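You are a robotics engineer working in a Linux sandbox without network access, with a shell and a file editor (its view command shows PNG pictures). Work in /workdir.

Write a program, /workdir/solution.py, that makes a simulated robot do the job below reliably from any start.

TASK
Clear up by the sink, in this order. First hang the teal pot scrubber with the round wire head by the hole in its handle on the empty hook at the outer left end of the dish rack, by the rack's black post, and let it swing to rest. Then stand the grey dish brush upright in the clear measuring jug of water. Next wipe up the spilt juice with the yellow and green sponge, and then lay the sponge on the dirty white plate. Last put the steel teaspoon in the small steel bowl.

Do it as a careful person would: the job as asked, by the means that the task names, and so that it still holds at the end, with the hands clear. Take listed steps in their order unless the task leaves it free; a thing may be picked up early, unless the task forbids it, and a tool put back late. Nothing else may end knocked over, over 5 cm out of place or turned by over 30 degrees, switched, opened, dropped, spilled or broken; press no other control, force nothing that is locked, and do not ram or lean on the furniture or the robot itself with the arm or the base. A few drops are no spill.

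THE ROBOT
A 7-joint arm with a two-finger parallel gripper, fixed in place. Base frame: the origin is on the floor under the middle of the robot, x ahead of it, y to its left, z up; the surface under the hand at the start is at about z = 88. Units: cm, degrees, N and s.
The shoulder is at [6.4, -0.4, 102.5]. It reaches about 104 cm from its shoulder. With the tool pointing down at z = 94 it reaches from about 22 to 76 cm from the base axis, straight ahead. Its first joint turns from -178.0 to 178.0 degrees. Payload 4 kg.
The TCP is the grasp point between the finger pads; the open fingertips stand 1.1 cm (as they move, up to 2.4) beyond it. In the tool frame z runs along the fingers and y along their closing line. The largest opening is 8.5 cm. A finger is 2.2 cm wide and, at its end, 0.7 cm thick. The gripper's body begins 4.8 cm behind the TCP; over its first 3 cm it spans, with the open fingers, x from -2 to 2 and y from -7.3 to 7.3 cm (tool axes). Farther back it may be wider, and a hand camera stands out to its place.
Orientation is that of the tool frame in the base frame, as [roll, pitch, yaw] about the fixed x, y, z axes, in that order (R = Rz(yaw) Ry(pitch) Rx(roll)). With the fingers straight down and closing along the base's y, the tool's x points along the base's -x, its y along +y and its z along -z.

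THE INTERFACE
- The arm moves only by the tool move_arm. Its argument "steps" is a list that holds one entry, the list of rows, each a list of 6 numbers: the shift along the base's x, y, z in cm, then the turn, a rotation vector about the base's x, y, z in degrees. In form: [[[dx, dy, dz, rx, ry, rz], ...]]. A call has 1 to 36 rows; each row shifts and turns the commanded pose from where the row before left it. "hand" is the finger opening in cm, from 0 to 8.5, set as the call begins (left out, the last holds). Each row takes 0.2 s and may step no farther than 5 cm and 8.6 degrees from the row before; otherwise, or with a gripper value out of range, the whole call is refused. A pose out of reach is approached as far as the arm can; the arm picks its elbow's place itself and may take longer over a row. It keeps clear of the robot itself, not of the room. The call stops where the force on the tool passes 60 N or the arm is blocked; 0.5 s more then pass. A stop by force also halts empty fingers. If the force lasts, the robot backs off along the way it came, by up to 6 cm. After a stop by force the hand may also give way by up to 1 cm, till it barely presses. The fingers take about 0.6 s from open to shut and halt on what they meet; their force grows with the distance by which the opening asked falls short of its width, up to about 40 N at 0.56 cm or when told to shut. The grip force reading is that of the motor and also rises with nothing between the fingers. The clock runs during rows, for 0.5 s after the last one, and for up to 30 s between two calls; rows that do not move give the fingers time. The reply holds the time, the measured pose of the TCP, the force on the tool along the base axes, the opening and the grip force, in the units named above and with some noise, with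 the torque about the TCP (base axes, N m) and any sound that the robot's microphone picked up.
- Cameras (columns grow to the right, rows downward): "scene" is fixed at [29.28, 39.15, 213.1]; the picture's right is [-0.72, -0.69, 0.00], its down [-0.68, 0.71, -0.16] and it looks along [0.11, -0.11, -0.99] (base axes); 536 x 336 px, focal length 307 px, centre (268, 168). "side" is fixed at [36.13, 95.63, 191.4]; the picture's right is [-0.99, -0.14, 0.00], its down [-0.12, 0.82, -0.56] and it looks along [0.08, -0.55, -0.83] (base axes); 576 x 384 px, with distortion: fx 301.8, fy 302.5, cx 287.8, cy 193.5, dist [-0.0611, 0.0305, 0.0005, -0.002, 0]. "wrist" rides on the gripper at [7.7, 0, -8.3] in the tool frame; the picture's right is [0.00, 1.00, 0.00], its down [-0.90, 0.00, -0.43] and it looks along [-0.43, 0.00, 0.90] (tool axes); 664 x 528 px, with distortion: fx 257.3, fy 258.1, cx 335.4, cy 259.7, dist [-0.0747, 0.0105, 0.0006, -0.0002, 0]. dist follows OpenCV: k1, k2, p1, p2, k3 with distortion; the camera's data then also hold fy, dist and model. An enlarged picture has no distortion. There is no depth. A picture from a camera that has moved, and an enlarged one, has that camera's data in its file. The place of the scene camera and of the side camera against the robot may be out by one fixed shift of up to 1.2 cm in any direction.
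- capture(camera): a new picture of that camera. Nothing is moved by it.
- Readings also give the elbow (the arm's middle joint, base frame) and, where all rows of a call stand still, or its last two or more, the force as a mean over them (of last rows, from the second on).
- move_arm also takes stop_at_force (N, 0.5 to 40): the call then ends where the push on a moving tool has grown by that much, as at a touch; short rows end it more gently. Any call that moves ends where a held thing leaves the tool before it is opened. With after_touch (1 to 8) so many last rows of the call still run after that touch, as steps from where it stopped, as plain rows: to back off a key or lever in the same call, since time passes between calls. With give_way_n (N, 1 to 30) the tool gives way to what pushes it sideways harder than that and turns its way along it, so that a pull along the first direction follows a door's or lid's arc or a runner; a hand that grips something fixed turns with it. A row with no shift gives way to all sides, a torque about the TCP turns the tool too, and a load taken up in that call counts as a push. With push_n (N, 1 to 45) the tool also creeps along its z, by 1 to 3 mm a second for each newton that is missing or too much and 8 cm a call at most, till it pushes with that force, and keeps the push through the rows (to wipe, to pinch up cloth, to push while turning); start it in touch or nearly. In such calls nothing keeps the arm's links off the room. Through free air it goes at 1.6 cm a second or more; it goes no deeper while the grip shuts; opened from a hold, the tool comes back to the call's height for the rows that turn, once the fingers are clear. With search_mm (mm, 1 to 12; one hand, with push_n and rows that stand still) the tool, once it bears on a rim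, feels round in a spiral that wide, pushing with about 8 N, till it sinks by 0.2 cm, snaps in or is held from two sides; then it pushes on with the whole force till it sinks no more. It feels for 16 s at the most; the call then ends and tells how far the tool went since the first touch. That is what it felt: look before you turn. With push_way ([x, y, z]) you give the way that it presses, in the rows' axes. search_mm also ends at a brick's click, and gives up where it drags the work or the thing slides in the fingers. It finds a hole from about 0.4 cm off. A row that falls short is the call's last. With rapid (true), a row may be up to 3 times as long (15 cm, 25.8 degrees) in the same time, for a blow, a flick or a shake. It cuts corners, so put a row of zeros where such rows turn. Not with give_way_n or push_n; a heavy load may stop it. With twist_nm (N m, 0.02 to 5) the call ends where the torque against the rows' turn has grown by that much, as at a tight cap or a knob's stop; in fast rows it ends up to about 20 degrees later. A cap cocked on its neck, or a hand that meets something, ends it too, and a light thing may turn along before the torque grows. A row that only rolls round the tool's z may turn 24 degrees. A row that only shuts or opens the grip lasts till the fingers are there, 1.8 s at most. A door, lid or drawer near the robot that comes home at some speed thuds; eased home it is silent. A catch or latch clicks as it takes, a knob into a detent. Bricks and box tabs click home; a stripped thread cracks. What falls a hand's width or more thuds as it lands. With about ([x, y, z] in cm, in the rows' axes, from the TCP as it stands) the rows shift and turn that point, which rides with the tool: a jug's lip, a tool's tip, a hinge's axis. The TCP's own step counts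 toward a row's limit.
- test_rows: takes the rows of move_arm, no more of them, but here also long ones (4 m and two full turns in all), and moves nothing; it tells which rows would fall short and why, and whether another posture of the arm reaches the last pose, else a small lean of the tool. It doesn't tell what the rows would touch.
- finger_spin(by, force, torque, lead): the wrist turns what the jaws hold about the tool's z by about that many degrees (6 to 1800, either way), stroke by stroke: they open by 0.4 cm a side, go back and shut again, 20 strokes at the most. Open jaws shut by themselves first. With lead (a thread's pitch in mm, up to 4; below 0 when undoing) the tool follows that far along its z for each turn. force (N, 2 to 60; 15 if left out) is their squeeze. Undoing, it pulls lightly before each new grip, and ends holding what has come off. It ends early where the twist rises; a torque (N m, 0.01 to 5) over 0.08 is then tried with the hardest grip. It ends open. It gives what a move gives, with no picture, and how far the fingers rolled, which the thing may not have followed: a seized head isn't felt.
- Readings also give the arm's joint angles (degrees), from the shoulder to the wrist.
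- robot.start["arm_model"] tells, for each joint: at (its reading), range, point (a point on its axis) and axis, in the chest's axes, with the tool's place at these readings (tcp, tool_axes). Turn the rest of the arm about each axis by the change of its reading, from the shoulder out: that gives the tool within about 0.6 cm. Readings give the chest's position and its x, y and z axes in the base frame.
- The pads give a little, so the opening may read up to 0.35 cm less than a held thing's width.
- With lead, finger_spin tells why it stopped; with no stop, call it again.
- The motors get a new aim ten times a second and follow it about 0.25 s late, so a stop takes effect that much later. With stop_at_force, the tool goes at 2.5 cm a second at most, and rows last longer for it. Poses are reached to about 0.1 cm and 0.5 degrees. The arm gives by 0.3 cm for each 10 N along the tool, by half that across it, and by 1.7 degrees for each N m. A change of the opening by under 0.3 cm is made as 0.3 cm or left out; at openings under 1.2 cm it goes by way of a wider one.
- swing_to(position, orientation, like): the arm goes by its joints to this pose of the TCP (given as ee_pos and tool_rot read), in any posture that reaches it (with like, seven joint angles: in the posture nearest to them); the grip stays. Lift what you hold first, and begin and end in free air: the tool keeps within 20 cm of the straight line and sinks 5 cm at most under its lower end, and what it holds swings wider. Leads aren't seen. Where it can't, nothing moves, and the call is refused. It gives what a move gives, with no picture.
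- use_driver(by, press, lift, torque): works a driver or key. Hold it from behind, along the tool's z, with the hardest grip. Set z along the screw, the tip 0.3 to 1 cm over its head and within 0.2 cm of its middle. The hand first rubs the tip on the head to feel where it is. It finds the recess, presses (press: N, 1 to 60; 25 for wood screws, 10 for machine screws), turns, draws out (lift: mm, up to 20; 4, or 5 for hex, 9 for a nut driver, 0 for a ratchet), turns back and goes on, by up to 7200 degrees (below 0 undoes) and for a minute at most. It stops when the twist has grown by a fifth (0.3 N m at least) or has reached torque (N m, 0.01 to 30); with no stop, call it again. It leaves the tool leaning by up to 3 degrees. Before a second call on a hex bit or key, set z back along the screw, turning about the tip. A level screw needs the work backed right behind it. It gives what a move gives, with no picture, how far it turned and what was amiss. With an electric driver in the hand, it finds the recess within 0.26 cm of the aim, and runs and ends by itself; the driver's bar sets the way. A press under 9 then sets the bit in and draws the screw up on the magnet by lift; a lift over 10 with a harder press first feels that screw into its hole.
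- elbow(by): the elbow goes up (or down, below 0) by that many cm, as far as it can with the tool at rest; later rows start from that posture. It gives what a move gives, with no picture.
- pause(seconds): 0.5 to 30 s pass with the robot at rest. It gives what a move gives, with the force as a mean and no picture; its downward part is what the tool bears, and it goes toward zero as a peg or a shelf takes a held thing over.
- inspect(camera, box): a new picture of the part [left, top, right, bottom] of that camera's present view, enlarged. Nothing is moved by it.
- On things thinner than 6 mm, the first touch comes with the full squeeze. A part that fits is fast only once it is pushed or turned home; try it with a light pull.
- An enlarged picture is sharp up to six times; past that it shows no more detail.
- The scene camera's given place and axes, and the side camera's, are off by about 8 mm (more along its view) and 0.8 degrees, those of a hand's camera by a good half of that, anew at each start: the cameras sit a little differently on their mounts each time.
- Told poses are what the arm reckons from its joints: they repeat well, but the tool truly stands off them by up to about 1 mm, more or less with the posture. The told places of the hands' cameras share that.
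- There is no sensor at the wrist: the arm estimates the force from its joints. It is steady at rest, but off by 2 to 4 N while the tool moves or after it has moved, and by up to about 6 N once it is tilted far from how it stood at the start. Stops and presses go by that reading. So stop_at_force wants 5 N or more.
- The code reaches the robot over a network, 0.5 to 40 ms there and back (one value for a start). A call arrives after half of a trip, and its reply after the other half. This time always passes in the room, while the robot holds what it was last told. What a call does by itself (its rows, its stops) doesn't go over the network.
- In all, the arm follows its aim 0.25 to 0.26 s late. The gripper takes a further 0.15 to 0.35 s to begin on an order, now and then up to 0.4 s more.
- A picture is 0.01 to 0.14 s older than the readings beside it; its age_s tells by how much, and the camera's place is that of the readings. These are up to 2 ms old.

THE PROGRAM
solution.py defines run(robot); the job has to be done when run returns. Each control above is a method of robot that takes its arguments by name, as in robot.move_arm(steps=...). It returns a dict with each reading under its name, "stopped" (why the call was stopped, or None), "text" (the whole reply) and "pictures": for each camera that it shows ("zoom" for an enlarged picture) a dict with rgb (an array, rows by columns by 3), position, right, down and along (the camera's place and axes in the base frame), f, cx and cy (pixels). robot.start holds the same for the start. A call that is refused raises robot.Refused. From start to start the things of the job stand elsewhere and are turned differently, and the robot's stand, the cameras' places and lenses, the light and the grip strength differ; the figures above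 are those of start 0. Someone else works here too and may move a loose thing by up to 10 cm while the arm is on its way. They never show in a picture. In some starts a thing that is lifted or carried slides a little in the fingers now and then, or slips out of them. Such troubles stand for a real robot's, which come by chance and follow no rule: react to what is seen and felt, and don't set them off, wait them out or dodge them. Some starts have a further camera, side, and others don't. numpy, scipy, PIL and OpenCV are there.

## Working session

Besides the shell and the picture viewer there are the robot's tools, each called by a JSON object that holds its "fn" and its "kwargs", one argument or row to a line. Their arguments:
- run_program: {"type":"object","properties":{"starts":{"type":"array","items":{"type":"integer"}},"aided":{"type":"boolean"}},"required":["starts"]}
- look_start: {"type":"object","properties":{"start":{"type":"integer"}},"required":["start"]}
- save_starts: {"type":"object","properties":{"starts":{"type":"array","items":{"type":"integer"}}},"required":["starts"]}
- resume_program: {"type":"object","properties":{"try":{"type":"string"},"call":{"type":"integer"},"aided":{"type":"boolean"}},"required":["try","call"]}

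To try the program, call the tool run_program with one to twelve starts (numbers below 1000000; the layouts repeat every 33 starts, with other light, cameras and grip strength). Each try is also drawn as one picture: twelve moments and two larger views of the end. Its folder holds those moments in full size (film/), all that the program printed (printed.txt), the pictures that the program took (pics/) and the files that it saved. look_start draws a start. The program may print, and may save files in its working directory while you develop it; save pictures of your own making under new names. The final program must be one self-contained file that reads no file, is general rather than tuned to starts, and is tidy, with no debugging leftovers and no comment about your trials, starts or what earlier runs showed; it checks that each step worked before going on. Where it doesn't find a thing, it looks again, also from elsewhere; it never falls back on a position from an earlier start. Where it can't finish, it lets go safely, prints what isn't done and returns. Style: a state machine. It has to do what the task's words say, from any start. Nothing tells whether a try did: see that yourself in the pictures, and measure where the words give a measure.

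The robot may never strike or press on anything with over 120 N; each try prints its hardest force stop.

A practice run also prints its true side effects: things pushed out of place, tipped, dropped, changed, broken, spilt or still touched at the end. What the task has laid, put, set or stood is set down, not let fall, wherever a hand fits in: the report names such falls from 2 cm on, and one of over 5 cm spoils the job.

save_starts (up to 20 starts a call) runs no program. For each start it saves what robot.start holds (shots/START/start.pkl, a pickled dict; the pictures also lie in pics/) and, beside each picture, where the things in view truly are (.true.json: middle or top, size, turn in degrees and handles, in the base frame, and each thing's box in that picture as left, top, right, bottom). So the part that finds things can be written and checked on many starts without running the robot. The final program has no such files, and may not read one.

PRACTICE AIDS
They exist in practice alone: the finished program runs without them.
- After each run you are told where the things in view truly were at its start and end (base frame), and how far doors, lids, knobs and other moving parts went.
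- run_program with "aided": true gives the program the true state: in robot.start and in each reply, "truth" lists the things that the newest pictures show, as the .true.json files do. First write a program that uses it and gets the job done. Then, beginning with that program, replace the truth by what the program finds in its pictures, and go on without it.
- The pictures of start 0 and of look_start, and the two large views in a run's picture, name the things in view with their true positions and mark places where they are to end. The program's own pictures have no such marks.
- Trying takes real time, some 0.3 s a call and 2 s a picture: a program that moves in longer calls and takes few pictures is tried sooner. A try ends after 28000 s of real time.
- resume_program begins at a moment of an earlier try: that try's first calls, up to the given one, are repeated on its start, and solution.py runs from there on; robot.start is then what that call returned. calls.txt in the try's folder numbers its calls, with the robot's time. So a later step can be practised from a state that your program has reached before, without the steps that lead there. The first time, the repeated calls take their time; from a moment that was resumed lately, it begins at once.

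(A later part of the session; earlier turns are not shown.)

```bash
cd /workdir; cat src/30_things.py src/35_pictures.py
```

```text
# ---------------------------------------------------------------- the things and the ways to handle them

@dataclass(frozen=True, eq=False)
class Utensil:
    """A thing to be picked up. Its frame lies on the counter, with x toward its working end."""
    name: str
    balls: np.ndarray
    width: float            # where it is gripped
    widths: tuple           # finger openings at which it is held
    spots: tuple            # places along x to grip it, the best first
    tilts: tuple            # of the fingers toward the working end, the best first
    leans: tuple            # of the fingers to the side
    sides: tuple            # where the hand's camera is: 0 over the working end, 180 over the other
    other_spots: tuple = () # places that do for shifting it
    floor: float = 0.2      # the fingertips' gap to the counter
    squeeze: float = 0.0    # the opening asked for when gripping

    @property
    def opening(self):
        return min(self.width + 2.0, WIDE_OPEN)

    def fits(self, opening):
        return self.widths[0] < opening < self.widths[1]

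    def balls_in(self, frame):
        return np.column_stack([carry(frame, self.balls[:, :3]), self.balls[:, 3]])

    def obstacle(self, frame):
        return Balls(self.balls_in(frame))

    def middle(self, spot):
        """The point on the thing's axis at this place along x."""
        return np.array([spot, 0, np.interp(spot, self.balls[:, 0], self.balls[:, 2])])

    def grasps(self, any_hold=False):
        """Tool frames in the thing's frame and their costs; with any_hold, those that only serve to shift it."""
        choices = (self.spots, self.tilts, self.leans, self.sides)
        if any_hold:
            choices = (self.spots + self.other_spots, range(-45, 46, 15), range(-30, 31, 10), (0, 180))
        frames, costs = [], []
        for spot, tilt, lean, side in lattice(*choices):
            frame, middle = turn(X, lean) @ turn(Y, -tilt) @ DOWN @ turn(Z, side), self.middle(spot)
            corners = carry(frame, pad_corners(self.width + 1.5 * (lean != 0)))[:, 2]
            z = self.floor - min(corners.min(), carry(frame, pad_corners(self.width))[:, 2].min())
            if self.floor + self.width * np.sin(np.radians(abs(lean))) < middle[2] + 0.1:
                x, y = frame[:2, 2] * (middle[2] - z) / frame[2, 2]
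                frames.append(shift(spot - x, -y, z) @ frame)
                costs.append(abs(spot - self.spots[0]) / 12 + abs(tilt - self.tilts[0]) / 60 + abs(lean) / 12)
        return np.array(frames), np.array(costs)


@dataclass(frozen=True, eq=False)
class Vessel:
    """A round thing that takes a utensil. Its frame lies on the counter under its middle, x toward any handle."""
    name: str
    radius: float
    height: float
    hollow: bool = False
    spout_to_handle: tuple = ()

    def obstacle(self, frame):
        levels = (COUNTER, COUNTER + self.height)
        parts = [Block(frame, (0, 0), self.radius, *levels, self.hollow)]
        if self.spout_to_handle:
            parts.append(box(frame, self.spout_to_handle, (-1.5, 1.5), levels))
        return Several(parts)


SCRUBBER = Utensil("pot scrubber", np.vstack([along([(0, 0, 0.4, 1.15), (15, 0, 0.4, 1.2)], 2.2), (19.2, 0, 1.4, 3.5)]),
                   width=2.5, widths=(1.2, 3.2), floor=0.12,
                   spots=(9.3,), tilts=(0, -8, 8), leans=(0,), sides=(180,), other_spots=(5,))
BRUSH = Utensil("dish brush", along([(-11.7, 0, 0.6, 0.9), (-7, 0, 1.3, 1.25), (5, 0, 3, 1), (7.5, 0, 2.1, 2.1),
                                     (10, 0, 2, 2.5)], 2.7),
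                width=2.5, widths=(0.9, 3.2),
                spots=(-6.5, -8.5), tilts=(45, 38, 52), leans=(0, -8, 8), sides=(0,), other_spots=(-3, 1, 4.5))
SPONGE = Utensil("sponge", lattice((-2.9, 0, 2.9), (-1.4, 1.4), (1.6,), (1.8,)),
                 width=6.0, widths=(4.3, 6.6), floor=0.9, squeeze=4.3,
                 spots=(0,), tilts=(0, 15, -15, 25, -25, 35, -35, 45, -45), leans=(0, -6, 6), sides=(0, 180))
SPOON = Utensil("teaspoon", np.vstack([along([(-6.5, 0, 0.5, 0.6), (2, 0, 0.7, 0.5)], 1.5), (4.8, 0, 0.7, 1.6)]),
                width=0.8, widths=(0.15, 1.6), floor=0.1,
                spots=(-2.5, -4), tilts=(0, 15, -15, 30), leans=(0,), sides=(0, 180))
JUG = Vessel("measuring jug", 6.0, 14.5, spout_to_handle=(-8.2, 10))
PLATE = Vessel("plate", 10.0, 2.0)
BOWL = Vessel("steel bowl", 6.6, 5.3, hollow=True)

HOOK_WIRE = np.array([(0, 0, 0), (0.9, 0, -0.79), (1.78, 0, -0.79), (2.48, 0, -0.16), (2.48, 0, 3.5)])
HOOK_ON_RACK = shift(14.8, 0.8, 29.3)
HOLE = shift(z=0.4)


def furniture(rack):
    """The dish rack and what is built round it. Its frame lies on the counter at the free end of its foot."""
    def part(xs, ys, zs):
        return box(rack, xs, ys, COUNTER + np.array(zs))

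    return {"wall": part((27.5, 60), (-200, 200), (0, 150)),
            "cupboard": part((-7, 30), (-200, 200), (64, 150)),
            "shelf": part((-1.5, 24), (-80, -0.6), (34, 64)),
            "foot": part((0, 24), (-1, 1), (0, 2.6)),
            "post": part((20.3, 24), (-1, 1), (0, 57)),
            "hanging utensils": part((15.8, 24), (-70, -4.5), (13, 34)),
            "tap": part((-6.5, 24), (-39, -33), (0, 34))}


def on_hook(hook, x, z, pitch, yaw=0.0):
    """The scrubber's frame with its hole at this place from the hook's tip, and its head swung out by pitch."""
    return hook @ shift(x, 0, z) @ turn(Z, yaw) @ turn(Y, 90 + pitch) @ turn(X, 180) @ inverse(HOLE)


def hanging_ways(hook):
    """Scrubber frames that lead its hole over the tip and down the wire, and their costs."""
    choices = lattice((20, 16, 12), (0, -8, 8))
    ways = [[on_hook(hook, -3, 1.1, pitch, yaw), on_hook(hook, -0.33, 0.1, pitch, yaw),
             on_hook(hook, 0.45, -0.39, pitch, yaw), on_hook(hook, 0.9, -0.7, pitch - 4, yaw),
             on_hook(hook, 1.3, -0.8, 8, yaw), on_hook(hook, 1.3, -1.25, 8, yaw)] for pitch, yaw in choices]
    return np.array(ways), (20 - choices[:, 0]) / 15 + np.abs(choices[:, 1]) / 15


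def in_jug(jug, side, roll, offset, height, lean):
    """The brush's frame, head down in the jug and leaning to a side."""
    return jug @ turn(Z, side) @ shift(offset, 0, height) @ turn(Y, 90 + lean) @ turn(X, roll) @ shift(-10, 0, -2)


def standing_ways(jug, bowl):
    """Brush frames from over the jug to leaning on its rim, away from the spout and the bowl, and their costs."""
    choices, ways = lattice(range(-105, 106, 35), range(0, 360, 30), (35, 20)), []
    for side, roll, slant in choices:
        over = in_jug(jug, side, roll, 0, JUG.height + 7, 0)
        ways.append([over @ shift(10, 0, 2) @ turn(Y, -slant) @ shift(-10, 0, -2), over,
                     in_jug(jug, side, roll, 0, 5, 0), in_jug(jug, side, roll, -0.3, 3.0, 21)])
    toward_bowl = np.cos(np.radians(choices[:, 0] - heading(carry(inverse(jug), bowl[:3, 3])) + 30))
    return np.array(ways), np.abs(choices[:, 1] - 180) / 600 + (35 - choices[:, 2]) / 40 + (1 + toward_bowl) / 2


def in_bowl(bowl, side, roll=0.0, offset=3.0, slope=31):
    """The spoon's frame with its tip on the bowl's bottom and its handle over the rim."""
    return bowl @ turn(Z, side) @ shift(offset, 0, 0.8) @ turn(Y, slope) @ shift(-6.3, 0, -0.5) @ turn(X, roll)


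def putting_ways(bowl):
    """Spoon frames from over the bowl down into it, and their costs."""
    choices = lattice(range(0, 360, 15), range(-45, 46, 15), (0, 1))
    lying = np.array([in_bowl(bowl, side, roll, 3 - 1.5 * steep, 31 + 8 * steep) for side, roll, steep in choices])
    ways = np.stack([shift(z=rise) @ lying for rise in (BOWL.height + 2.5, 3, 0)], axis=1)
    return ways, np.abs(choices[:, 1]) / 150 + choices[:, 2] / 5


def laying_ways(spots, height=0.0, pitch=15):
    """Frames of a thing lying flat, from over the spots down onto them and turned every way, and their costs."""
    ways = [[shift(*spot[:2], COUNTER + height + rise) @ turn(Z, yaw) for rise in (9, 0)]
            for spot in spots for yaw in range(0, 360, pitch)]
    return np.array(ways), np.zeros(len(ways))


def wiping_ways(spill):
    """Sponge frames for strokes to and fro in two lanes that cover the spill's points, and their costs."""
    ways = []
    for yaw in range(0, 360, 15):
        axes = shift(*spill.mean(axis=0)) @ turn(Z, yaw)
        local = carry(inverse(axes), spill)[:, :2]
        middle, half = (local.max(axis=0) + local.min(axis=0)) / 2, np.ptp(local, axis=0) / 2
        lane, stroke = max(half[0] - 3, 0.5), max(half[1] + 0.5, 3)
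        ways.append([axes @ shift(*middle) @ shift(x * lane, y * stroke, z)
                     for x, y, z in ((0, 0, 9), (0, 0, 0), (-1, -1, 0), (-1, 1, 0), (1, 1, 0), (1, -1, 0))])
    return np.array(ways), np.zeros(len(ways))


def views(point, distances, holding):
    """Tool frames from which the hand's camera sees a point clear of the fingers, and their costs."""
    choices = lattice(range(0, 360, 45), range(-135, 136, 45), (0, 20, 40), distances)
    choices = choices[(choices[:, 2] > 0) | (choices[:, 0] == 0)]
    aim = turn(X, -24) @ turn(Y, -18) if holding else turn(X, -10)
    frames = [shift(*point) @ turn(Z, azimuth) @ turn(Y, -slant) @ DOWN @ turn(Z, 90 + roll + 180 * (slant == 0 == roll))
              @ shift(z=-distance) @ aim @ inverse(CAMERA) for azimuth, roll, slant, distance in choices]
    return np.array(frames)[:, None], choices[:, 2] / 50 + np.abs(choices[:, 3] - distances[0]) / 30


# ---------------------------------------------------------------- pictures

TONE = np.array([(1 / 3, 1, -0.5), (1 / 3, 0, 1), (1 / 3, -1, -0.5)], np.float32)


class Colour(Enum):
    """The mean and the tolerance of brightness, warmth and greenness, as logarithms against the counter."""
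    BARE = (-0.15, 0, 0), (0.7, 0.1, 0.06)
    TEAL = (-0.25, -0.55, 0.18), (0.9, 0.3, 0.14)
    GREY = (-0.35, -0.14, -0.02), (0.7, 0.085, 0.06)
    GREEN = (-0.87, -0.23, 0.36), (0.9, 0.25, 0.2)
    WHITE = (0.15, -0.09, -0.01), (0.45, 0.08, 0.06)
    WATER = (-0.25, -0.08, 0.01), (0.6, 0.08, 0.06)
    STEEL = (-1.05, 0.02, 0), (0.75, 0.2, 0.08)
    BLACK = (-1.6, -0.05, 0), (0.7, 0.3, 0.15)
    JUICE = (-0.2, 0.4, 0.03), (0.7, 0.24, 0.08)
    DISTINCT = "whatever is lighter or darker than its surroundings"


def edge_field(image):
    """The direction of the edge at each pixel, as the cosine and sine of its double; 0 where there is no edge."""
    image = cv2.GaussianBlur(image, (0, 0), 0.8)
    du, dv = cv2.Sobel(image, -1, 1, 0), cv2.Sobel(image, -1, 0, 1)
    uu, vv, uv = (du * du).sum(axis=2), (dv * dv).sum(axis=2), (du * dv).sum(axis=2)
    strength = uu + vv
    grain = 6 * np.percentile(strength, 35) + 0.1
    sharp = np.dstack([vv - uu, -2 * uv]) / (cv2.dilate(strength, np.ones((3, 3))) + grain)[..., None]
    return (0.6 * sharp + 1.1 * cv2.GaussianBlur(sharp, (0, 0), 2.0)).astype(np.float32)


def doubled(directions):
    u, v = directions[..., 0], directions[..., 1]
    return np.stack([u * u - v * v, 2 * u * v], axis=-1) / (u * u + v * v + 1e-12)[..., None]


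def line(corners, step=0.5):
    """An outline along a polyline: rows of a point, a direction and, for a rod, its radius (a fourth column)."""
    rows = along(corners, step)
    middles, directions = (rows[1:] + rows[:-1]) / 2, unit(np.diff(rows[:, :3], axis=0))
    if rows.shape[1] == 3:
        return np.column_stack([middles, directions, np.zeros(len(middles))])
    return np.vstack([np.column_stack([middles[:, :3], directions, side * middles[:, 3]]) for side in (1, -1)])


def ring(radius, z, x=0.0, count=48):
    points = circle(radius, z, count, x)
    return line([*points, points[0]], np.inf)


def mirrored(rows):
    """Points or an outline, together with their image across the plane y = 0."""
    return np.vstack([rows, rows * (1, -1, 1, 1, -1, 1, 1)[:rows.shape[1]]])


@dataclass(frozen=True, eq=False)
class Look:
    """How a thing shows in a picture: outlines that all have to be there, and points of known colours."""
    outlines: list
    colours: list = ()
    odds: float = 1.0

    @property
    def middle(self):
        return np.vstack(self.outlines)[:, :3].mean(axis=0)

    @property
    def alone(self):
        """The look without the counter round it."""
        return replace(self, colours=[pair for pair in self.colours if pair[0] is not Colour.BARE])

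    def moved(self, frame):
        outlines = [np.hstack([carry(frame, rows[:, :3]), rows[:, 3:6] @ frame[:3, :3].T, rows[:, 6:]])
                    for rows in self.outlines]
        return Look(outlines, [(colour, carry(frame, points)) for colour, points in self.colours], self.odds)

    def score(self, fits, shares):
        """One score, up to about 1, from how well each outline fits and each colour is met."""
        edges = np.prod([np.clip(fit, 0, 1.2) + 0.05 for fit in fits], axis=0) ** (1 / len(fits))
        return self.odds * edges * np.prod([0.2 + 0.8 * share for share in shares], axis=0)


class Picture:
    """A picture of the hand's camera, with the camera's true frame and a mask of what the hand hides."""

    def __init__(self, data, mounting, scale=1.0):
        told = pose(data["position"], np.column_stack([data["right"], data["down"], data["along"]]))
        self.tool = told @ inverse(CAMERA)
        self.frame = self.tool @ mounting
        self.place = self.frame[:3, 3]
        self.focal = scale * np.array([data["f"], data.get("fy", data["f"])])
        self.centre = scale * (np.array([data["cx"], data["cy"]]) + 0.5) - 0.5
        self.distortion = data.get("dist", np.zeros(5))
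        rgb = cv2.resize(np.asarray(data["rgb"], np.float32), None, fx=scale, fy=scale, interpolation=cv2.INTER_AREA)
        self.light = np.log(rgb + 16)
        self.clear = np.ones(rgb.shape[:2], np.float32)
        self.tone, self.layers = None, {}

    @cached_property
    def edges(self):
        return edge_field(self.light)

    def layer(self, colour):
        """How like this colour each pixel is, from 0 to 1."""
        if colour is Colour.DISTINCT and colour not in self.layers:
            level = np.clip(180 + 60 * self.tone[..., 0], 0, 255)
            reach = int(np.clip(3 * self.focal[0] / (self.place[2] - COUNTER), 5, 100))
            contrast = (level - cv2.medianBlur(level.astype(np.uint8), 2 * reach + 1)) ** 2
            self.layers[colour] = contrast / (contrast + 80)
        if colour not in self.layers:
            mean, tolerance = np.array(colour.value, np.float32)
            self.layers[colour] = 1 / (1 + np.sum(((self.tone - mean) / tolerance) ** 2, axis=2) ** 2)
        return self.layers[colour]

    def project(self, points):
        local = (points - self.place) @ self.frame[:3, :3]
        x, y = np.clip(np.moveaxis(local[..., :2] / np.maximum(local[..., 2:], 1e-3), -1, 0), -2.5, 2.5)
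        k1, k2, p1, p2, k3 = self.distortion
        r = x * x + y * y
        grown = 1 + r * (k1 + r * (k2 + r * k3)) + 2 * (p1 * y + p2 * x)
        return (np.stack([x * grown + p2 * r, y * grown + p1 * r], axis=-1) * self.focal + self.centre).astype("f")

    @staticmethod
    def sample(layer, pixels):
        return cv2.remap(layer, pixels, None, cv2.INTER_LINEAR)

    def hide(self, points):
        """Masks what lies behind the hull of these points."""
        cv2.fillConvexPoly(self.clear, cv2.convexHull(self.project(points).astype(np.int32)), 0.0)

    def mean(self, values, pixels):
        """For each row, the mean of the values that are in view; low where few are."""
        clear = self.sample(self.clear, pixels)
        return np.sum(0.92 * clear * values + 0.02, axis=1) / np.sum(0.92 * clear + 0.08, axis=1)

    def fit(self, frames, outline):
        """For each frame, how well edges run along an outline."""
        points, directions = carry(frames, outline[:, :3]), outline[:, 3:6] @ np.swapaxes(frames[:, :3, :3], 1, 2)
        if outline[:, 6].any():
            points = points + outline[:, 6:] * unit(np.cross(directions, points - self.place))
        pixels = self.project(points)
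        wanted = doubled(self.project(points + 0.05 * directions) - pixels)
        return self.mean(np.sum(self.sample(self.edges, pixels) * wanted, axis=-1), pixels)

    def share(self, frames, colour, points):
        """For each frame, how well its points have this colour."""
        pixels = self.project(carry(frames, points))
        return self.mean(self.sample(self.layer(colour), pixels), pixels)

    def in_view(self, frames, look):
        """For each frame, the part of a look that is in view."""
        return self.sample(self.clear, self.project(carry(frames, np.vstack(look.outlines)[::3, :3]))).mean(axis=1)

    def rate(self, frames, look):
        """How well a thing at each of these frames fits the picture."""
        score = look.score([self.fit(frames, outline) for outline in look.outlines],
                           [self.share(frames, colour, points) for colour, points in look.colours])
        return score * np.minimum(self.in_view(frames, look) / 0.7, 1)


def rating(look, pictures, power=3):
    """A function that rates frames by all the pictures; with a high power, the best of them counts most."""
    return lambda frames: np.linalg.norm([picture.rate(frames, look) for picture in pictures], power, axis=0)


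def best(fits):
    """Of pairs of a frame and its score, the one that scores most."""
    return max(fits, key=lambda fit: fit[1])


class Plan:
    """A square of the counter as the pictures show it, in cells along the base's axes."""

    def __init__(self, pictures, middle, half, cell=0.5):
        self.pictures, self.cell = pictures, cell
        x, y = np.meshgrid(*(np.arange(-half, half, cell) + centre for centre in middle[:2]))
        self.points = np.dstack([x, y, np.full_like(x, COUNTER)])

    def merged(self, height, read, unseen):
        """The mean over the pictures of what read takes from each, on a level at this height."""
        total, weight = 0.01 * unseen, 0.01
        for picture in self.pictures:
            pixels = picture.project(self.points + height * Z)
            clear = cv2.erode(picture.sample(picture.clear, pixels), np.ones((3, 3)))
            total, weight = total + clear * read(picture, pixels), weight + clear
        return (total / weight).astype(np.float32)

    def layer(self, colour, height=0.0, unseen=0.4):
        return self.merged(height, lambda picture, pixels: picture.sample(picture.layer(colour), pixels), unseen)

    def edges(self, height):
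        return self.merged(height, lambda picture, pixels: np.moveaxis(
            edge_field(picture.sample(picture.light, pixels)), 2, 0), 0.0)

    def gather(self, layer, points, weights=itertools.repeat(1)):
        """For each cell, the weighted mean of a layer over these points about it."""
        cells = np.rint(points[:, :2] / self.cell).astype(int)
        margin = np.abs(cells).max()
        windows = sliding_window_view(np.pad(layer, margin, mode="edge"), layer.shape)
        return sum(float(weight) * windows[y, x] for (x, y), weight in zip(cells + margin, weights)) / len(cells)

    def trace(self, edges, outline):
        """For each cell, how well the edges run along an outline about it."""
        points = outline[:, :3] + outline[:, 6:] * np.cross(Z, outline[:, 3:6])
        return sum(self.gather(part, points, wanted) for part, wanted in zip(edges, doubled(outline[:, 3:5]).T))

    def likely(self, look, yaws, count):
        """The frames on the counter at which a look fits best, roughly and well apart."""
        edges = [self.edges(np.median(outline[:, 2])) for outline in look.outlines]
        layers = [self.layer(colour, points[:, 2].mean()) for colour, points in look.colours]
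        scores, frames = [], []
        for turned in (look.moved(turn(Z, yaw)) for yaw in yaws):
            scores.append(look.score([0.1 + self.trace(*pair) for pair in zip(edges, turned.outlines)],
                                     [self.gather(layer, pair[1]) for layer, pair in zip(layers, turned.colours)]))
        scores = np.array(scores)
        for _ in range(count):
            index, row, column = np.unravel_index(np.argmax(scores), scores.shape)
            frames.append(pose(self.points[row, column]) @ turn(Z, yaws[index]))
            alike = np.abs(wrap(np.array(yaws) - yaws[index])) < 25
            scores[alike, max(row - 6, 0):row + 7, max(column - 6, 0):column + 7] = -1
        return frames

    def read(self, layer, points):
        """The values of a layer, with or without levels upward from the counter, at the cells of these points."""
        cells = (points - self.points[0, 0])[..., ::-1][..., -layer.ndim:] / self.cell
        return ndimage.map_coordinates(layer, np.moveaxis(cells, -1, 0), order=1, mode="nearest")
```

```bash
cd /workdir; cat src/38_looks.py src/40_sight.py
```

```text
# ---------------------------------------------------------------- how the things look

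def beside(corners):
    """Points of bare counter on either side of a thing."""
    points = np.insert(along(corners, 1.5), 2, 0, axis=1)
    return (Colour.BARE, points), (Colour.BARE, points * (1, -1, 1))


def lying(look, tail, head, rolls, surround):
    """The looks of a thing on the counter, rolled by these angles about the line from its tail to its head."""
    looks = [look.moved(pose(tail) @ turn(unit(np.subtract(head, tail)), roll) @ inverse(pose(tail))) for roll in rolls]
    return [Look(look.outlines, [*look.colours, *beside(surround)], 0.85 if roll else 1)
            for look, roll in zip(looks, rolls)]


def spoon_bowl(size, z):
    return circle(size, z, 24) * (2.35, 1.42, 1) + (4.75, 0, 0)


PADS = Look([mirrored(np.vstack([
    line([(1.06, 4.88, 0.84), (1.06, 4.33, 0.84)], 0.15), line([(0.66, 4.28, 1.09), (-0.78, 4.28, 1.09)], 0.25),
    line([(-1.08, 4.28, 0.8), (-1.08, 4.28, -2.63)], 0.3),
    line([(1.06, 4.98, 0.7), (1.06, 4.98, -2.63), (1.06, 4.45, -2.63), (1.06, 4.45, 0.7)], 0.25)]))])
FOOT = Look([line([(0, 0, 1.7, 1.05), (20, 0, 1.7, 1.05)], 0.8)],
            [(Colour.BLACK, along([(0, 0, 2), (21, 0, 2)], 1.5)), *beside([(-4, 0), (-3, 3), (18, 3)])])
RACK = Look([*FOOT.outlines, line([(21.9, 0, 5, 0.9), (21.9, 0, 15, 0.9)], 0.8)],
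            [*FOOT.colours, (Colour.BLACK, along([(21.9, 0, 4), (21.9, 0, 15)], 1))])
HOOK = Look([line(np.insert(HOOK_WIRE[part], 3, 0.14, axis=1), step)
             for part, step in (([0, 1], 0.15), ([1, 2, 3], 0.2), ([3, 4], 0.5))])
SCRUBBER_LOOK = Look(
    [mirrored(line([(-0.6, 1.1, 0.4), (10, 1.37, 0.4), (13.5, 0.78, 0.4), (16, 0.78, 0.4)], 0.8)),
     np.vstack([line([(-1.15, -0.7, 0.4), (-1.15, 0.7, 0.4)], 0.3), ring(0.65, 0.6, 0, 12), ring(3.3, 1.2, 19.3, 8)])],
    [(Colour.TEAL, mirrored(along([(1.2, 0.6, 0.6), (10, 0.8, 0.6), (14.5, 0.3, 0.6)], 1.5)))])
BRUSH_LOOK = Look(
    [line([(-11.3, 0, 0.7, 1.05), (-7, 0, 1.3, 1.2), (-4, 0, 1.75, 1.15), (2, 0, 2.6, 0.85), (6.5, 0, 3.1, 0.85)], 0.9),
     np.vstack([ring(1.05, 0.7, -11.45, 12)[3:9], ring(0.4, 0.9, -11.4, 6), ring(2, 3, 10, 18)[np.r_[-6:6]]])],
    [(Colour.GREY, mirrored(along([(-10, 0.5, 1), (-4, 0.5, 1.8), (7, 0.25, 3)], 1.5)))])
SPOON_LOOK = Look(
    [mirrored(line([(-6.85, 0, 0.1), (-6.6, 0.35, 0.1), (-6, 0.4, 0.15), (-4, 0.35, 0.27), (-2, 0.3, 0.62),
                    (0, 0.25, 1), (1.7, 0.18, 1.3)], 0.6)),
     line(spoon_bowl(1, 1.05)[np.r_[-7:8]], np.inf), line(spoon_bowl(1, 1.05)[6:19], np.inf)],
    [(Colour.DISTINCT, along([(-6.3, 0, 0.1), (-4, 0, 0.27), (-2, 0, 0.62), (1.7, 0, 1.3)], 0.7)),
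     (Colour.DISTINCT, spoon_bowl(0.65, 0.8)[::2])])
LOOKS = {
    SCRUBBER: lying(SCRUBBER_LOOK, (0, 0, 0.4), (19.3, 0, 1.55), (0, 180), [(-2.5, 0), (-2, 2.5), (14, 2.5)]),
    BRUSH: lying(BRUSH_LOOK, (-11.7, 0, 0.8), (10, 0, 2.2), (0, 90, 180, 270),
                 [(-14, 0), (-12.5, 1.9), (-9, 2.2), (-6, 2.8), (6, 3.2)]),
    SPOON: lying(SPOON_LOOK, (-7, 0, 0.65), (7, 0, 0.65), (0, 180), [(-8, 0), (-7, 1.3), (1, 1.5), (5, 2.6), (8.5, 0)]),
    SPONGE: [Look([mirrored(line([(-4.2, 3.15, 3.1), (4.2, 3.15, 3.1)], 0.7)),
                   np.vstack([line([(x, -2.7, 3.1), (x, 2.7, 3.1)], 0.7) for x in (-4.65, 4.65)])],
                  [(Colour.GREEN, lattice((-3.9, -1.3, 1.3, 3.9), (-2.4, 0, 2.4), (3.2,)))])],
    JUG: [Look([ring(5.85, 14.5)[np.r_[-20:20]], mirrored(line([(-5.9, 2, 14.5), (-7.1, 0, 14.5)], 0.4)),
                mirrored(line([(6.6, 1, 14), (9.2, 1, 13.5)], 0.5))], [(Colour.WATER, circle(3.5, 5, 12))])],
    PLATE: [Look([ring(10, 2)], [(Colour.WHITE, circle(8, 1.5, 16))])],
    BOWL: [Look([ring(7.45, 5.3, count=32), ring(6.7, 5.3, count=32)], [(Colour.STEEL, circle(5, 5.3, 16))])]}
YAWS = {SPONGE: range(0, 180, 10), JUG: range(0, 360, 10), PLATE: [0], BOWL: [0]}


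# ---------------------------------------------------------------- seeing

def hand_hulls(opening):
    """Sets of points in the tool frame whose hulls cover the hand as its camera sees it."""
    half, tip = opening / 2, fingertip(opening)
    pad = lattice((-1.25, 1.25), (half - 0.15, half + 1.1), (tip + 0.15, tip - 4))
    link = np.vstack([lattice((-1.6, 1.6), (half, half + 2), (tip - 3.3, tip - 4.8)),
                      lattice((-2, 2), (half + 3,), (tip - 5.3,)), lattice((-2.1, 2.1), (1, 6), (-8,))])
    palm = np.vstack([lattice((-2, 2), (-4, 4), (-5.2,)), lattice((3.8,), (-3.5, 3.5), (-8,))])
    return [palm] + [part * (1, side, 1) for part in (pad, link) for side in (1, -1)]


def load_hulls(balls):
    """Sets of points whose hulls cover a row of balls."""
    corners = balls[:, None, :3] + (0.75 * balls[:, None, 3:] + 0.2) * lattice(*[(-1, 1)] * 3)
    return np.concatenate([corners[:-1], corners[1:]], axis=1)


class Clutter:
    """Whatever else stands on the counter beside the rack: it may fill any column that no picture looks through."""
    TALLEST = 21

    def __init__(self, pictures, middle, rack, things):
        self.plan = plan = Plan(pictures, middle, 70, 1.0)
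        levels = plan.points + np.arange(self.TALLEST + 12)[:, None, None, None] * Z
        empty = np.zeros(levels.shape[:3], bool)
        for picture in pictures:
            counter = self.open_counter(picture)
            empty |= np.array([picture.sample(counter, picture.project(level)) > 0.5 for level in levels])
        self.open = (ndimage.binary_erosion(empty[0]) & (plan.layer(Colour.JUICE) < 0.3)).astype(float)
        x, y, _ = np.moveaxis(carry(inverse(rack), plan.points), -1, 0)
        standing = ~empty[0] & (x > -36) & (y > 2.5)
        for thing in things:
            standing &= thing.gap(plan.points + Z) > 1.5
        empty[0], empty[self.TALLEST:] = ~ndimage.binary_opening(standing, np.ones((3, 3))), True
        self.distance = ndimage.distance_transform_edt(np.logical_or.accumulate(empty)) - 0.3

    @staticmethod
    def open_counter(picture):
        """The pixels of the wide, smooth stretches that have the counter's colour."""
        smooth = (cv2.blur(picture.layer(Colour.BARE), (3, 3)) > 0.25) & (np.linalg.norm(picture.edges, axis=2) < 0.55)
        labels = ndimage.label(ndimage.binary_erosion(smooth & (picture.clear > 0.5), iterations=2))[0]
        wide = np.bincount(labels.ravel()) > 2500
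        return ndimage.binary_dilation(wide[labels] & (labels > 0), iterations=4).astype(np.float32)

    def gap(self, points):
        return self.plan.read(self.distance, points) + np.maximum(points[..., 2] - COUNTER - len(self.distance), 0)

    def bare(self, points):
        """Which rows of points lie wholly on dry, open counter."""
        return np.all(self.plan.read(self.open, points) > 0.9, axis=1)


class Sight:
    """Takes pictures with the hand's camera and finds the things in them."""

    def __init__(self, robot, arm):
        self.robot, self.arm = robot, arm
        scene, self.lens = robot.start["pictures"]["scene"], Picture(robot.start["pictures"]["wrist"], CAMERA)
        place, direction = np.array(scene["position"]), np.array(scene["along"])
        self.middle = place + direction * (COUNTER - place[2]) / direction[2]
        self.mounting, self.counter = self.calibrate(self.lens), None

    @staticmethod
    def calibrate(picture):
        """The camera's true frame on the tool, from where the wide-open finger pads show."""
        offsets = np.pad(lattice(*[np.linspace(-1.2, 1.2, 25)] * 3) * (1, 1, 1.5), ((0, 0), (0, 3)))
        frames, score = picture.frame @ moves(offsets) @ inverse(CAMERA), rating(PADS, [picture])
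        return inverse(refine(score, frames[np.argmax(score(frames))], (0.06, 0.06, 0.06, 0, 0, 0))[0]) @ picture.frame

    def develop(self, data, scale=1.0, past_load=True):
        """A picture with the hand masked, and its colours told against that of the counter."""
        picture, hulls = Picture(data, self.mounting, scale), hand_hulls(self.arm.opening)
        if past_load and self.arm.held:
            hulls += list(load_hulls(self.arm.load))
        for hull in hulls:
            picture.hide(carry(picture.tool, hull))
        if self.counter is None:
            pixels = picture.project(Plan([], self.middle, 18).points)
            light, clear = picture.sample(picture.light, pixels), picture.sample(picture.clear, pixels)
            self.counter = np.median(light[clear > 0.9], axis=0)
        picture.tone = (picture.light - self.counter) @ TONE
        return picture

    def picture(self, past_load=True):
        return self.develop(self.robot.capture(camera="wrist")["pictures"]["wrist"], past_load=past_load)

    def enlarged(self, point, half):
        """An enlarged picture that shows so many cm to either side of a point."""
        local, size = carry(inverse(self.arm.tool @ self.mounting), point), np.array(self.lens.clear.shape[::-1])
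        reach = size * np.clip(self.lens.focal[1] * half / max(local[2], 1) / size[1], 1 / 12, 1 / 2)
        centre = np.clip(self.lens.project(carry(self.lens.frame, local)), reach, size - reach)
        corners = np.r_[centre - reach, centre + reach].astype(int).tolist()
        return self.develop(self.robot.inspect(camera="wrist", box=corners)["pictures"]["zoom"], 0.5)

    # ------------------------------------------------------------ things on the counter

    @staticmethod
    def fitted(thing, pictures, frame, spread=0.5):
        """The frame on the counter near this one at which a thing best fits the pictures, and its score."""
        fits = []
        for look in LOOKS[thing]:
            found = refine(rating(look.alone, pictures), frame, (spread, spread, 0, 0, 0, 5 * spread), look.middle)[0]
            fits.append((found, rating(look, pictures)(found[None])[0]))
        return best(fits)

    def candidates(self, thing, pictures, near=None):
        """The three frames on the counter at which a thing most likely is."""
        look, fits = LOOKS[thing][0], []
        plan = Plan(pictures, self.middle, 60) if near is None else Plan(pictures, near[:2, 3], 24)
        for frame in plan.likely(look, YAWS.get(thing, range(0, 360, 6)), 6):
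            frame, score = refine(rating(look, pictures), frame, (0.6, 0.6, 0, 0, 0, 4), look.middle, 80, 5)
            fits.append((frame, score if near is None else score / (1 + (apart(frame, near)[0] / 25) ** 2)))
        return [frame for frame, _ in sorted(fits, key=lambda fit: -fit[1])[:3]]

    def locate(self, thing, pictures, near=None):
        """The frame of a thing on the counter; None if the pictures do not show it."""
        frame, score = self.fitted(thing, pictures, self.candidates(thing, pictures, near)[0])
        self.score = score
        return frame if score > 0.3 else None

    def rack(self, pictures):
        """The frame of the dish rack, from its black foot and post; None if they are not seen."""
        frame, score = best(refine(rating(RACK, pictures, 1), frame, (2, 0.6, 0, 0, 0, 3), (10, 0, 0), 200)
                            for frame in Plan(pictures, self.middle, 60).likely(FOOT, range(0, 360, 6), 8))
        self.score = score
        return frame if score > 0.3 else None

    @staticmethod
    def hook(pictures, guess):
        """The frame of the empty hook's tip; None if it is not seen near the guess."""
        frame = refine(rating(HOOK, pictures, 1), guess, (1.3, 0.8, 0.5, 0, 0, 0), count=4000, rounds=6)[0]
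        frame, score = refine(rating(HOOK, pictures, 1), frame, (0.1, 0.05, 0.05, 0, 0, 0))
        Sight.score = score
        return frame if score > 0.3 * len(pictures) else None
```

```bash
cd /workdir; cat src/50_job.py
```

```text
# ---------------------------------------------------------------- the job

class State(Enum):
    SURVEY = auto()
    FIND_HOOK = auto()
    PICK = auto()
    SHIFT = auto()
    HANG = auto()
    STAND = auto()
    WIPE = auto()
    LAY = auto()
    PUT = auto()
    CHECK = auto()
    RECOVER = auto()
    GIVE_UP = auto()
    PARK = auto()
    DONE = auto()


@dataclass(frozen=True)
class Step:
    words: str
    utensil: Utensil
    state: State
    vessel: Vessel = None


STEPS = (Step("hang the pot scrubber on the hook", SCRUBBER, State.HANG),
         Step("stand the dish brush in the jug", BRUSH, State.STAND, JUG),
         Step("wipe up the juice", SPONGE, State.WIPE),
         Step("lay the sponge on the plate", SPONGE, State.LAY, PLATE),
         Step("put the teaspoon in the bowl", SPOON, State.PUT, BOWL))
TRIES_PER_STEP = 8


class Job:
    """The state machine: each state is the method of its name, and returns the state that follows."""

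    def __init__(self, robot):
        self.arm = Arm(robot)
        self.planner = self.arm.planner
        self.sight = Sight(robot, self.arm)
        self.left, self.troubles = list(STEPS), 0
        self.places = {}
        self.rack = self.hook = self.spill = self.home = None

    @property
    def step(self):
        return self.left[0]

    def run(self):
        state = State.SURVEY
        while state is not State.DONE:
            try:
                state = getattr(self, state.name.lower())()
            except (Trouble, self.arm.robot.Refused) as trouble:
                print(f"{state.name.lower()}: {trouble}")
                self.troubles += 1
                if state in (State.GIVE_UP, State.PARK):
                    state = State.DONE
                else:
                    state = State.RECOVER if self.troubles < TRIES_PER_STEP else State.GIVE_UP
        for step in self.left:
            print(f"not done: {step.words}")

    # ------------------------------------------------------------ finding things

    def settle(self, thing, frame):
        """Notes where a thing is, or with None that this is not known."""
        self.places[thing] = frame
        self.planner.obstacles.pop(thing.name, None)
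        if frame is not None:
            self.planner.obstacles[thing.name] = thing.obstacle(frame)

    def overlook(self, bearing):
        """A picture straight down from over the counter, at this bearing from where the scene camera aims."""
        base = shift(*self.arm.kinematics.points[0][:2]) @ turn(Z, self.sight.aim + bearing)
        frames = [[base @ shift(reach, 0, COUNTER + height) @ turn(Y, -25) @ DOWN]
                  for reach, height in lattice((38, 32), (38, 44))]
        self.arm.travel(self.choose(frames, np.arange(4) / 4, self.arm.load)[1])
        return self.sight.picture()

    def look_at(self, point, distances=(32, 38, 45), avoid=()):
        """A picture of a point from a free place nearby, well away from the camera places to avoid."""
        frames, costs = views(point, distances, self.arm.held is not None)
        for place in avoid:
            costs = costs + 3 * (np.linalg.norm((frames[:, 0] @ CAMERA)[:, :3, 3] - place, axis=1) < 12)
        self.arm.travel(self.choose(frames, costs, self.arm.load)[1])
        return self.sight.picture()

    def find(self, thing, from_here=True):
        """Looks for a thing from here, then from two places by its last one, then all over the counter."""
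        near, frame, tried = self.places.get(thing), None, []
        if near is not None:
            if from_here:
                frame = self.sight.locate(thing, [self.sight.picture()], near)
            while frame is None and len(tried) < 2:
                picture = self.look_at(near[:3, 3] + 3 * Z, avoid=tried)
                tried.append(picture.place)
                frame = self.sight.locate(thing, [picture], near)
        for bearing in (0, -30, 25, -55, 50):
            if frame is None:
                frame = self.sight.locate(thing, [self.overlook(bearing)])
        if frame is None:
            raise Trouble(f"the {thing.name} is nowhere to be seen")
        self.settle(thing, frame)
        return frame

    def confirm(self, thing):
        """A last look from where the hand is: has the thing been moved since it was found?"""
        if self.sight.gone(thing, self.places[thing]):
            raise Trouble(f"the {thing.name} is no longer where it was")

    def survey(self):
        """Finds the rack, the things and the clutter from over the counter."""
        self.arm.fingers(WIDE_OPEN)
        pictures = [self.overlook(bearing) for bearing in (22, -8, -38)]
        self.home = self.arm.posture
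        self.rack = self.sight.rack(pictures)
        for bearing in (-65, 50, -95, 80):
            if self.rack is None:
                pictures.append(self.overlook(bearing))
                self.rack = self.sight.rack(pictures)
        if self.rack is None:
            raise Trouble("the dish rack is nowhere to be seen")
        self.planner.obstacles.update(furniture(self.rack))
        for thing in (SCRUBBER, BRUSH, SPONGE, SPOON, JUG, PLATE, BOWL):
            self.settle(thing, self.sight.locate(thing, pictures))
        self.planner.obstacles["clutter"] = self.sight.clutter(pictures, self.rack, self.places)
        self.spill = self.sight.spill(pictures)
        for vessel in (JUG, PLATE, BOWL):
            if self.places[vessel] is None:
                self.find(vessel)
        return State.FIND_HOOK

    def find_hook(self):
        """Measures the hook from three places, with the hand turned as it will be for hanging."""
        guess = self.rack @ HOOK_ON_RACK
        ready = on_hook(guess, -5, 1.5, 20) @ SCRUBBER.grasps()[0][0]
        pictures = []
        self.arm.fingers(1.5)
        for side in (9, 5, 1):
            offsets = lattice((0, -2, -4), (side, side - 1.5), (0, -1.5, 1.5))
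            offsets[:, 1] += 1.5 * (self.troubles % 2)
            frames = [[shift(*(guess[:3, :3] @ offset)) @ ready] for offset in offsets]
            index, posture = self.choose(frames, np.linalg.norm(offsets - offsets[0], axis=1) / 6)
            self.arm.go(frames[index][0]) if pictures else self.arm.travel(posture)
            pictures.append(self.sight.enlarged(carry(guess, (1.2, 0, 0.8)), 5.0))
        self.hook = self.sight.hook(pictures, guess)
        if self.hook is None:
            raise Trouble("the empty hook is not to be seen")
        self.planner.obstacles["hook"] = Balls(np.insert(carry(self.hook, along(HOOK_WIRE, 1)), 3, 0.3, axis=1))
        return self.step.state if self.arm.held else State.PICK

    # ------------------------------------------------------------ planning

    def choose(self, ways, costs, load=(), touching=(), opening=None):
        """The index and the first posture of the best of the tool's ways."""
        opening = self.arm.opening if opening is None else opening
        postures, more = self.planner.rate(ways, self.arm.posture, opening, load, touching)
        index = int(np.argmin(costs + more))
        if not np.isfinite(costs[index] + more[index]):
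            raise Trouble("no clear way within reach")
        return index, postures[index]

    def goals(self, state):
        """The frames through which a held thing may be led in this state, their costs, and what it may touch."""
        if state is State.HANG:
            return *hanging_ways(self.hook), ("hook",)
        if state is State.STAND:
            return *standing_ways(self.places[JUG], self.places[BOWL]), ("counter", JUG.name)
        if state is State.WIPE:
            return *wiping_ways(self.spill), ("counter",)
        if state is State.LAY:
            return *laying_ways([self.places[PLATE][:3, 3]], 0.6), ("counter", PLATE.name)
        return *putting_ways(self.places[BOWL]), ("counter", BOWL.name)

    def rate_goals(self, utensil, in_hand, near, frames, costs, touching):
        """The tool's ways for these frames of a held thing, ending with the hand's retreat, and their rating."""
        ways = frames @ inverse(in_hand)
        ways = np.concatenate([ways, backed(ways[:, -1:], 7)], axis=1)
        postures, more = self.planner.rate(ways, near, utensil.width, utensil.balls_in(in_hand), touching)
        return postures, costs + more

    def rate_grasps(self, utensil, frames):
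        ways = np.stack([backed(frames, 10), frames, backed(frames, 6, 4)], axis=1)
        return ways, *self.planner.rate(ways, self.arm.posture, utensil.opening, touching=("counter", PLATE.name))

    def plan_grasp(self, utensil, place):
        """A grasp that also serves for what follows, its first posture and the next state."""
        uses = [self.goals(step.state) for step in self.left if step.utensil is utensil]
        for any_hold in (False, True):
            grasps, costs = utensil.grasps(any_hold)
            _, postures, more = self.rate_grasps(utensil, place @ grasps)
            costs, best, least = costs + more, None, np.inf
            for index in np.argsort(costs)[:16]:
                if costs[index] < least - 0.3:
                    total = costs[index] + sum(
                        self.rate_goals(utensil, inverse(grasps[index]), postures[index], *use)[1].min()
                        for use in ([] if any_hold else uses))
                    if total < least:
                        best, least = index, total
            if best is not None:
                return grasps[best], postures[best], State.SHIFT if any_hold else self.step.state
        raise Trouble(f"the {utensil.name} cannot be gripped where it lies")

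    # ------------------------------------------------------------ handling

    def pick(self):
        """Goes over the step's utensil, makes sure that it still lies there, grips it and lifts it."""
        utensil, arm = self.step.utensil, self.arm
        if self.places.get(utensil) is None:
            self.find(utensil)
        if self.step.state is State.WIPE and self.spill is None:
            self.spill = self.find_spill()
        for _ in range(4):
            place = self.places[utensil]
            self.planner.obstacles.pop(utensil.name, None)
            grasp, posture, following = self.plan_grasp(utensil, place)
            self.settle(utensil, place)
            arm.travel(posture)
            arm.fingers(WIDE_OPEN)
            seen = self.find(utensil)
            if max(apart(arm.tool, backed(seen @ grasp, 10))) < 6 and apart(place, seen)[0] < 2:
                break
        else:
            raise Trouble(f"the {utensil.name} does not stay in one place")
        way = self.rate_grasps(utensil, (seen @ grasp)[None])[0][0]
        del self.planner.obstacles[utensil.name]
        arm.go(backed(way[1], 7), backed(way[1], 2.5), hand=utensil.opening)
        if arm.glide(way[1], step=0.3, stop_at_force=7):
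            arm.go(backed(arm.tool, 0.15))
        self.confirm(utensil)
        arm.fingers(utensil.squeeze)
        arm.pause(0.5)
        if not utensil.fits(arm.opening) or apart(arm.tool, way[1])[0] > 1.5:
            raise Trouble(f"the fingers missed the {utensil.name}")
        arm.held, arm.in_hand = utensil, inverse(arm.tool) @ seen
        arm.in_hand[1, 3] -= carry(arm.in_hand, utensil.middle(grasp[0, 3]))[1]
        arm.go(shift(z=1.5) @ arm.tool, way[2], step=1.5)
        return following

    def approach(self):
        """Looks for the goal, carries the held thing there, checks the hold and returns the frames to go on by."""
        arm = self.arm
        if self.step.vessel:
            self.find(self.step.vessel, from_here=False)
        for _ in range(4):
            frames, costs, touching = self.goals(self.step.state)
            postures, costs = self.rate_goals(arm.held, arm.in_hand, arm.posture, frames, costs, touching)
            index = int(np.argmin(costs))
            if not np.isfinite(costs[index]):
                return None
            arm.travel(postures[index])
            arm.in_hand = self.sight.hold(arm.held, arm.in_hand)
            distance, angle = apart(arm.tool, frames[index, 0] @ inverse(arm.in_hand))
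            if distance < 2.5 and angle < 8:
                return frames[index]
        raise Trouble(f"the {arm.held.name} keeps sliding in the fingers")

    def lower(self, frame, beyond=0.3):
        """Sets the held thing down gently at this frame; tells whether something took its weight."""
        tool = frame @ inverse(self.arm.in_hand)
        if tool[2, 3] + 1.0 < self.arm.tool[2, 3] and self.arm.glide(shift(z=1.0) @ tool, step=0.5, stop_at_force=8):
            return True
        return self.arm.glide(shift(z=-beyond) @ tool, step=0.15, stop_at_force=5)

    def release(self, rest):
        """Opens the fingers and draws the hand back from a thing that is expected to rest at this frame."""
        arm, utensil = self.arm, self.arm.held
        arm.held = None
        arm.fingers(min(utensil.width + 1.2, WIDE_OPEN))
        arm.fingers(utensil.opening)
        self.settle(utensil, rest)
        arm.go(backed(arm.tool, 7), step=1.2)

    def shift(self):
        """Lays the held thing on a free part of the counter, where it can be gripped afresh."""
        arm, utensil = self.arm, self.arm.held
        spots = carry(self.rack, lattice(range(-38, -9, 5), range(0, 66, 6), (0,)))
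        frames, costs = laying_ways(spots, pitch=30)
        frames = frames[self.sight.bare(carry(frames[:, 1], utensil.balls[:, :3] * (1, 1, 0)))]
        costs = np.linalg.norm(frames[:, 1, :3, 3] - arm.tool[:3, 3], axis=1) / 60
        postures, costs = self.rate_goals(utensil, arm.in_hand, arm.posture, frames, costs, ("counter",))
        costs += self.rate_grasps(utensil, frames[:, 1] @ utensil.grasps()[0][0])[2]
        if not np.isfinite(costs).any():
            raise Trouble(f"there is no free place for the {utensil.name}")
        index = int(np.argmin(costs))
        arm.travel(postures[index])
        self.lower(frames[index, 1])
        self.release(frames[index, 1])
        return State.PICK

    def hang(self):
        way, arm = self.approach(), self.arm
        if way is None:
            return State.SHIFT
        arm.go(way[0] @ inverse(arm.in_hand), step=1.0)
        arm.in_hand = self.sight.hold(SCRUBBER, arm.in_hand)
        tools = way @ inverse(arm.in_hand)
        arm.go(between(tools[0], tools[1], 0.6), step=0.6)
        threaded = not arm.glide(*tools[1:-1], step=0.25, stop_at_force=12) and self.lower(way[-1], 0.6)
        if not threaded:
            passed = int(np.argmin(np.linalg.norm(tools[:, :3, 3] - arm.tool[:3, 3], axis=1)))
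            arm.glide(*tools[min(passed, len(tools) - 2)::-1], step=0.4)
            raise Trouble("the hole missed the hook")
        arm.go(shift(z=0.1) @ arm.tool)
        self.release(on_hook(self.hook, 1.3, -1.25, 0))
        return State.CHECK

    def stand(self):
        way, arm = self.approach(), self.arm
        if way is None:
            return State.SHIFT
        arm.go(way[1] @ inverse(arm.in_hand))
        arm.in_hand = self.sight.hold(BRUSH, arm.in_hand)
        arm.go(way[1] @ inverse(arm.in_hand))
        if (arm.glide(way[2] @ inverse(arm.in_hand), step=0.5, stop_at_force=8)
                or self.sight.gone(JUG, self.places[JUG])):
            arm.go(way[1] @ inverse(arm.in_hand))
            raise Trouble("the brush did not go into the jug")
        arm.go(shift(z=1.2) @ way[3] @ inverse(arm.in_hand), step=1.5)
        self.lower(way[3])
        self.release(way[3])
        return State.CHECK

    def find_spill(self):
        for bearing in (0, 25, -30):
            spill = self.sight.spill([self.overlook(bearing)])
            if spill is not None:
                return spill
        raise Trouble("the spilt juice is nowhere to be seen")

    def wipe(self):
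        way, arm = self.approach(), self.arm
        if way is None:
            return State.SHIFT
        self.lower(way[1], 0.45)
        pressed = shift(z=arm.tool[2, 3] - (way[1] @ inverse(arm.in_hand))[2, 3])
        a, b, c, d = pressed @ way[2:] @ inverse(arm.in_hand)
        arm.go(a, b, a, b, c, d, c, d, a, b, c, d, step=1.5)
        arm.go(way[0] @ inverse(arm.in_hand))
        return State.CHECK

    def lay(self):
        return self.set_down()

    def put(self):
        return self.set_down()

    def set_down(self):
        way = self.approach()
        if way is None:
            return State.SHIFT
        self.arm.go(way[0] @ inverse(self.arm.in_hand), shift(z=4) @ way[-1] @ inverse(self.arm.in_hand), step=1.5)
        self.lower(way[-1])
        self.confirm(self.step.vessel)
        self.release(way[-1])
        return State.CHECK

    # ------------------------------------------------------------ checking, and what follows trouble

    def check(self):
        """Goes on to the next step if the pictures show this one done, and otherwise back to it."""
        step = self.step
        if not {State.HANG: self.hangs, State.WIPE: self.is_wiped}.get(step.state, self.is_in_vessel)():
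            raise Trouble(f"still to do: {step.words}")
        self.left.pop(0)
        self.troubles = 0
        if not self.left:
            return State.PARK
        return self.step.state if self.arm.held else State.PICK

    def hangs(self):
        """Whether the scrubber is seen on the hook and at rest."""
        ready = on_hook(self.hook, -7, 1.5, 12) @ SCRUBBER.grasps()[0][0]
        if apart(self.arm.tool, ready)[0] > 5:
            self.arm.travel(self.choose([[backed(ready, d)] for d in (0, 3, 6)], np.arange(3) / 3)[1])
        seen = []
        for _ in range(20):
            self.arm.pause(0.7)
            seen.append(self.sight.hanging(self.hook))
            if seen[-1] is None:
                return False
            if len(seen) > 2 and all(apart(frame, seen[-1])[1] < 1.5 for frame in seen[-3:]):
                break
        self.settle(SCRUBBER, seen[-1])
        return True

    def is_wiped(self):
        """Whether the counter is clean where the juice was; otherwise what is left is the spill."""
        picture = self.look_at(self.spill.mean(axis=0), (28, 34, 40))
        rest = self.sight.traces(picture, self.spill)
        if rest is not None:
            self.spill = rest
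        return rest is None

    def is_in_vessel(self):
        """Whether the step's utensil is seen in its vessel, from one of two places."""
        utensil, vessel, tried = self.step.utensil, self.step.vessel, []
        for _ in range(2):
            picture = self.look_at(self.places[vessel][:3, 3] + Z * vessel.height, avoid=tried)
            tried.append(picture.place)
            place = self.sight.locate(vessel, [picture], self.places[vessel])
            self.settle(vessel, self.places[vessel] if place is None else place)
            frame = self.sight.resting(utensil, vessel, self.places[vessel], picture)
            if frame is not None:
                self.settle(utensil, frame)
                return True
        return False

    def back_off(self):
        """Moves the hand a little way into freer air."""
        arm = self.arm
        frames = np.array([backed(arm.tool, back, rise) for back, rise in lattice((0, 3, 6), (0, 3, 6))])
        postures, able = arm.kinematics.track(frames, np.tile(arm.posture, (len(frames), 1)))
        gaps = np.minimum(self.planner.clearance(postures, arm.opening, arm.load), 4)
        index = int(np.argmax(np.where(able, gaps, -np.inf)))
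        if index:
            arm.glide(frames[index], step=1.0)

    def recover(self):
        """Frees the hand and takes up the work where it stands."""
        arm, utensil = self.arm, self.step.utensil
        if not arm.held and arm.opening < utensil.opening - 0.5:
            arm.fingers(utensil.opening)
        self.back_off()
        if self.rack is None or any(self.places.get(vessel) is None for vessel in (JUG, PLATE, BOWL)):
            return State.SURVEY
        if self.hook is None:
            return State.FIND_HOOK
        if arm.held:
            return self.step.state if self.troubles % 3 else State.SHIFT
        arm.pause(1.0)
        if arm.lost_at is not None:
            self.places[utensil], arm.lost_at = arm.lost_at, None
        try:
            self.find(utensil, from_here=False)
        except Trouble:
            return State.CHECK
        return State.PICK

    def give_up(self):
        """Lays down whatever is held, so that nothing falls."""
        self.back_off()
        if self.arm.held:
            self.shift()
        return State.PARK

    def park(self):
        if self.home is not None:
            self.arm.travel(self.home)
        return State.DONE


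def run(robot):
    Job(robot).run()
```

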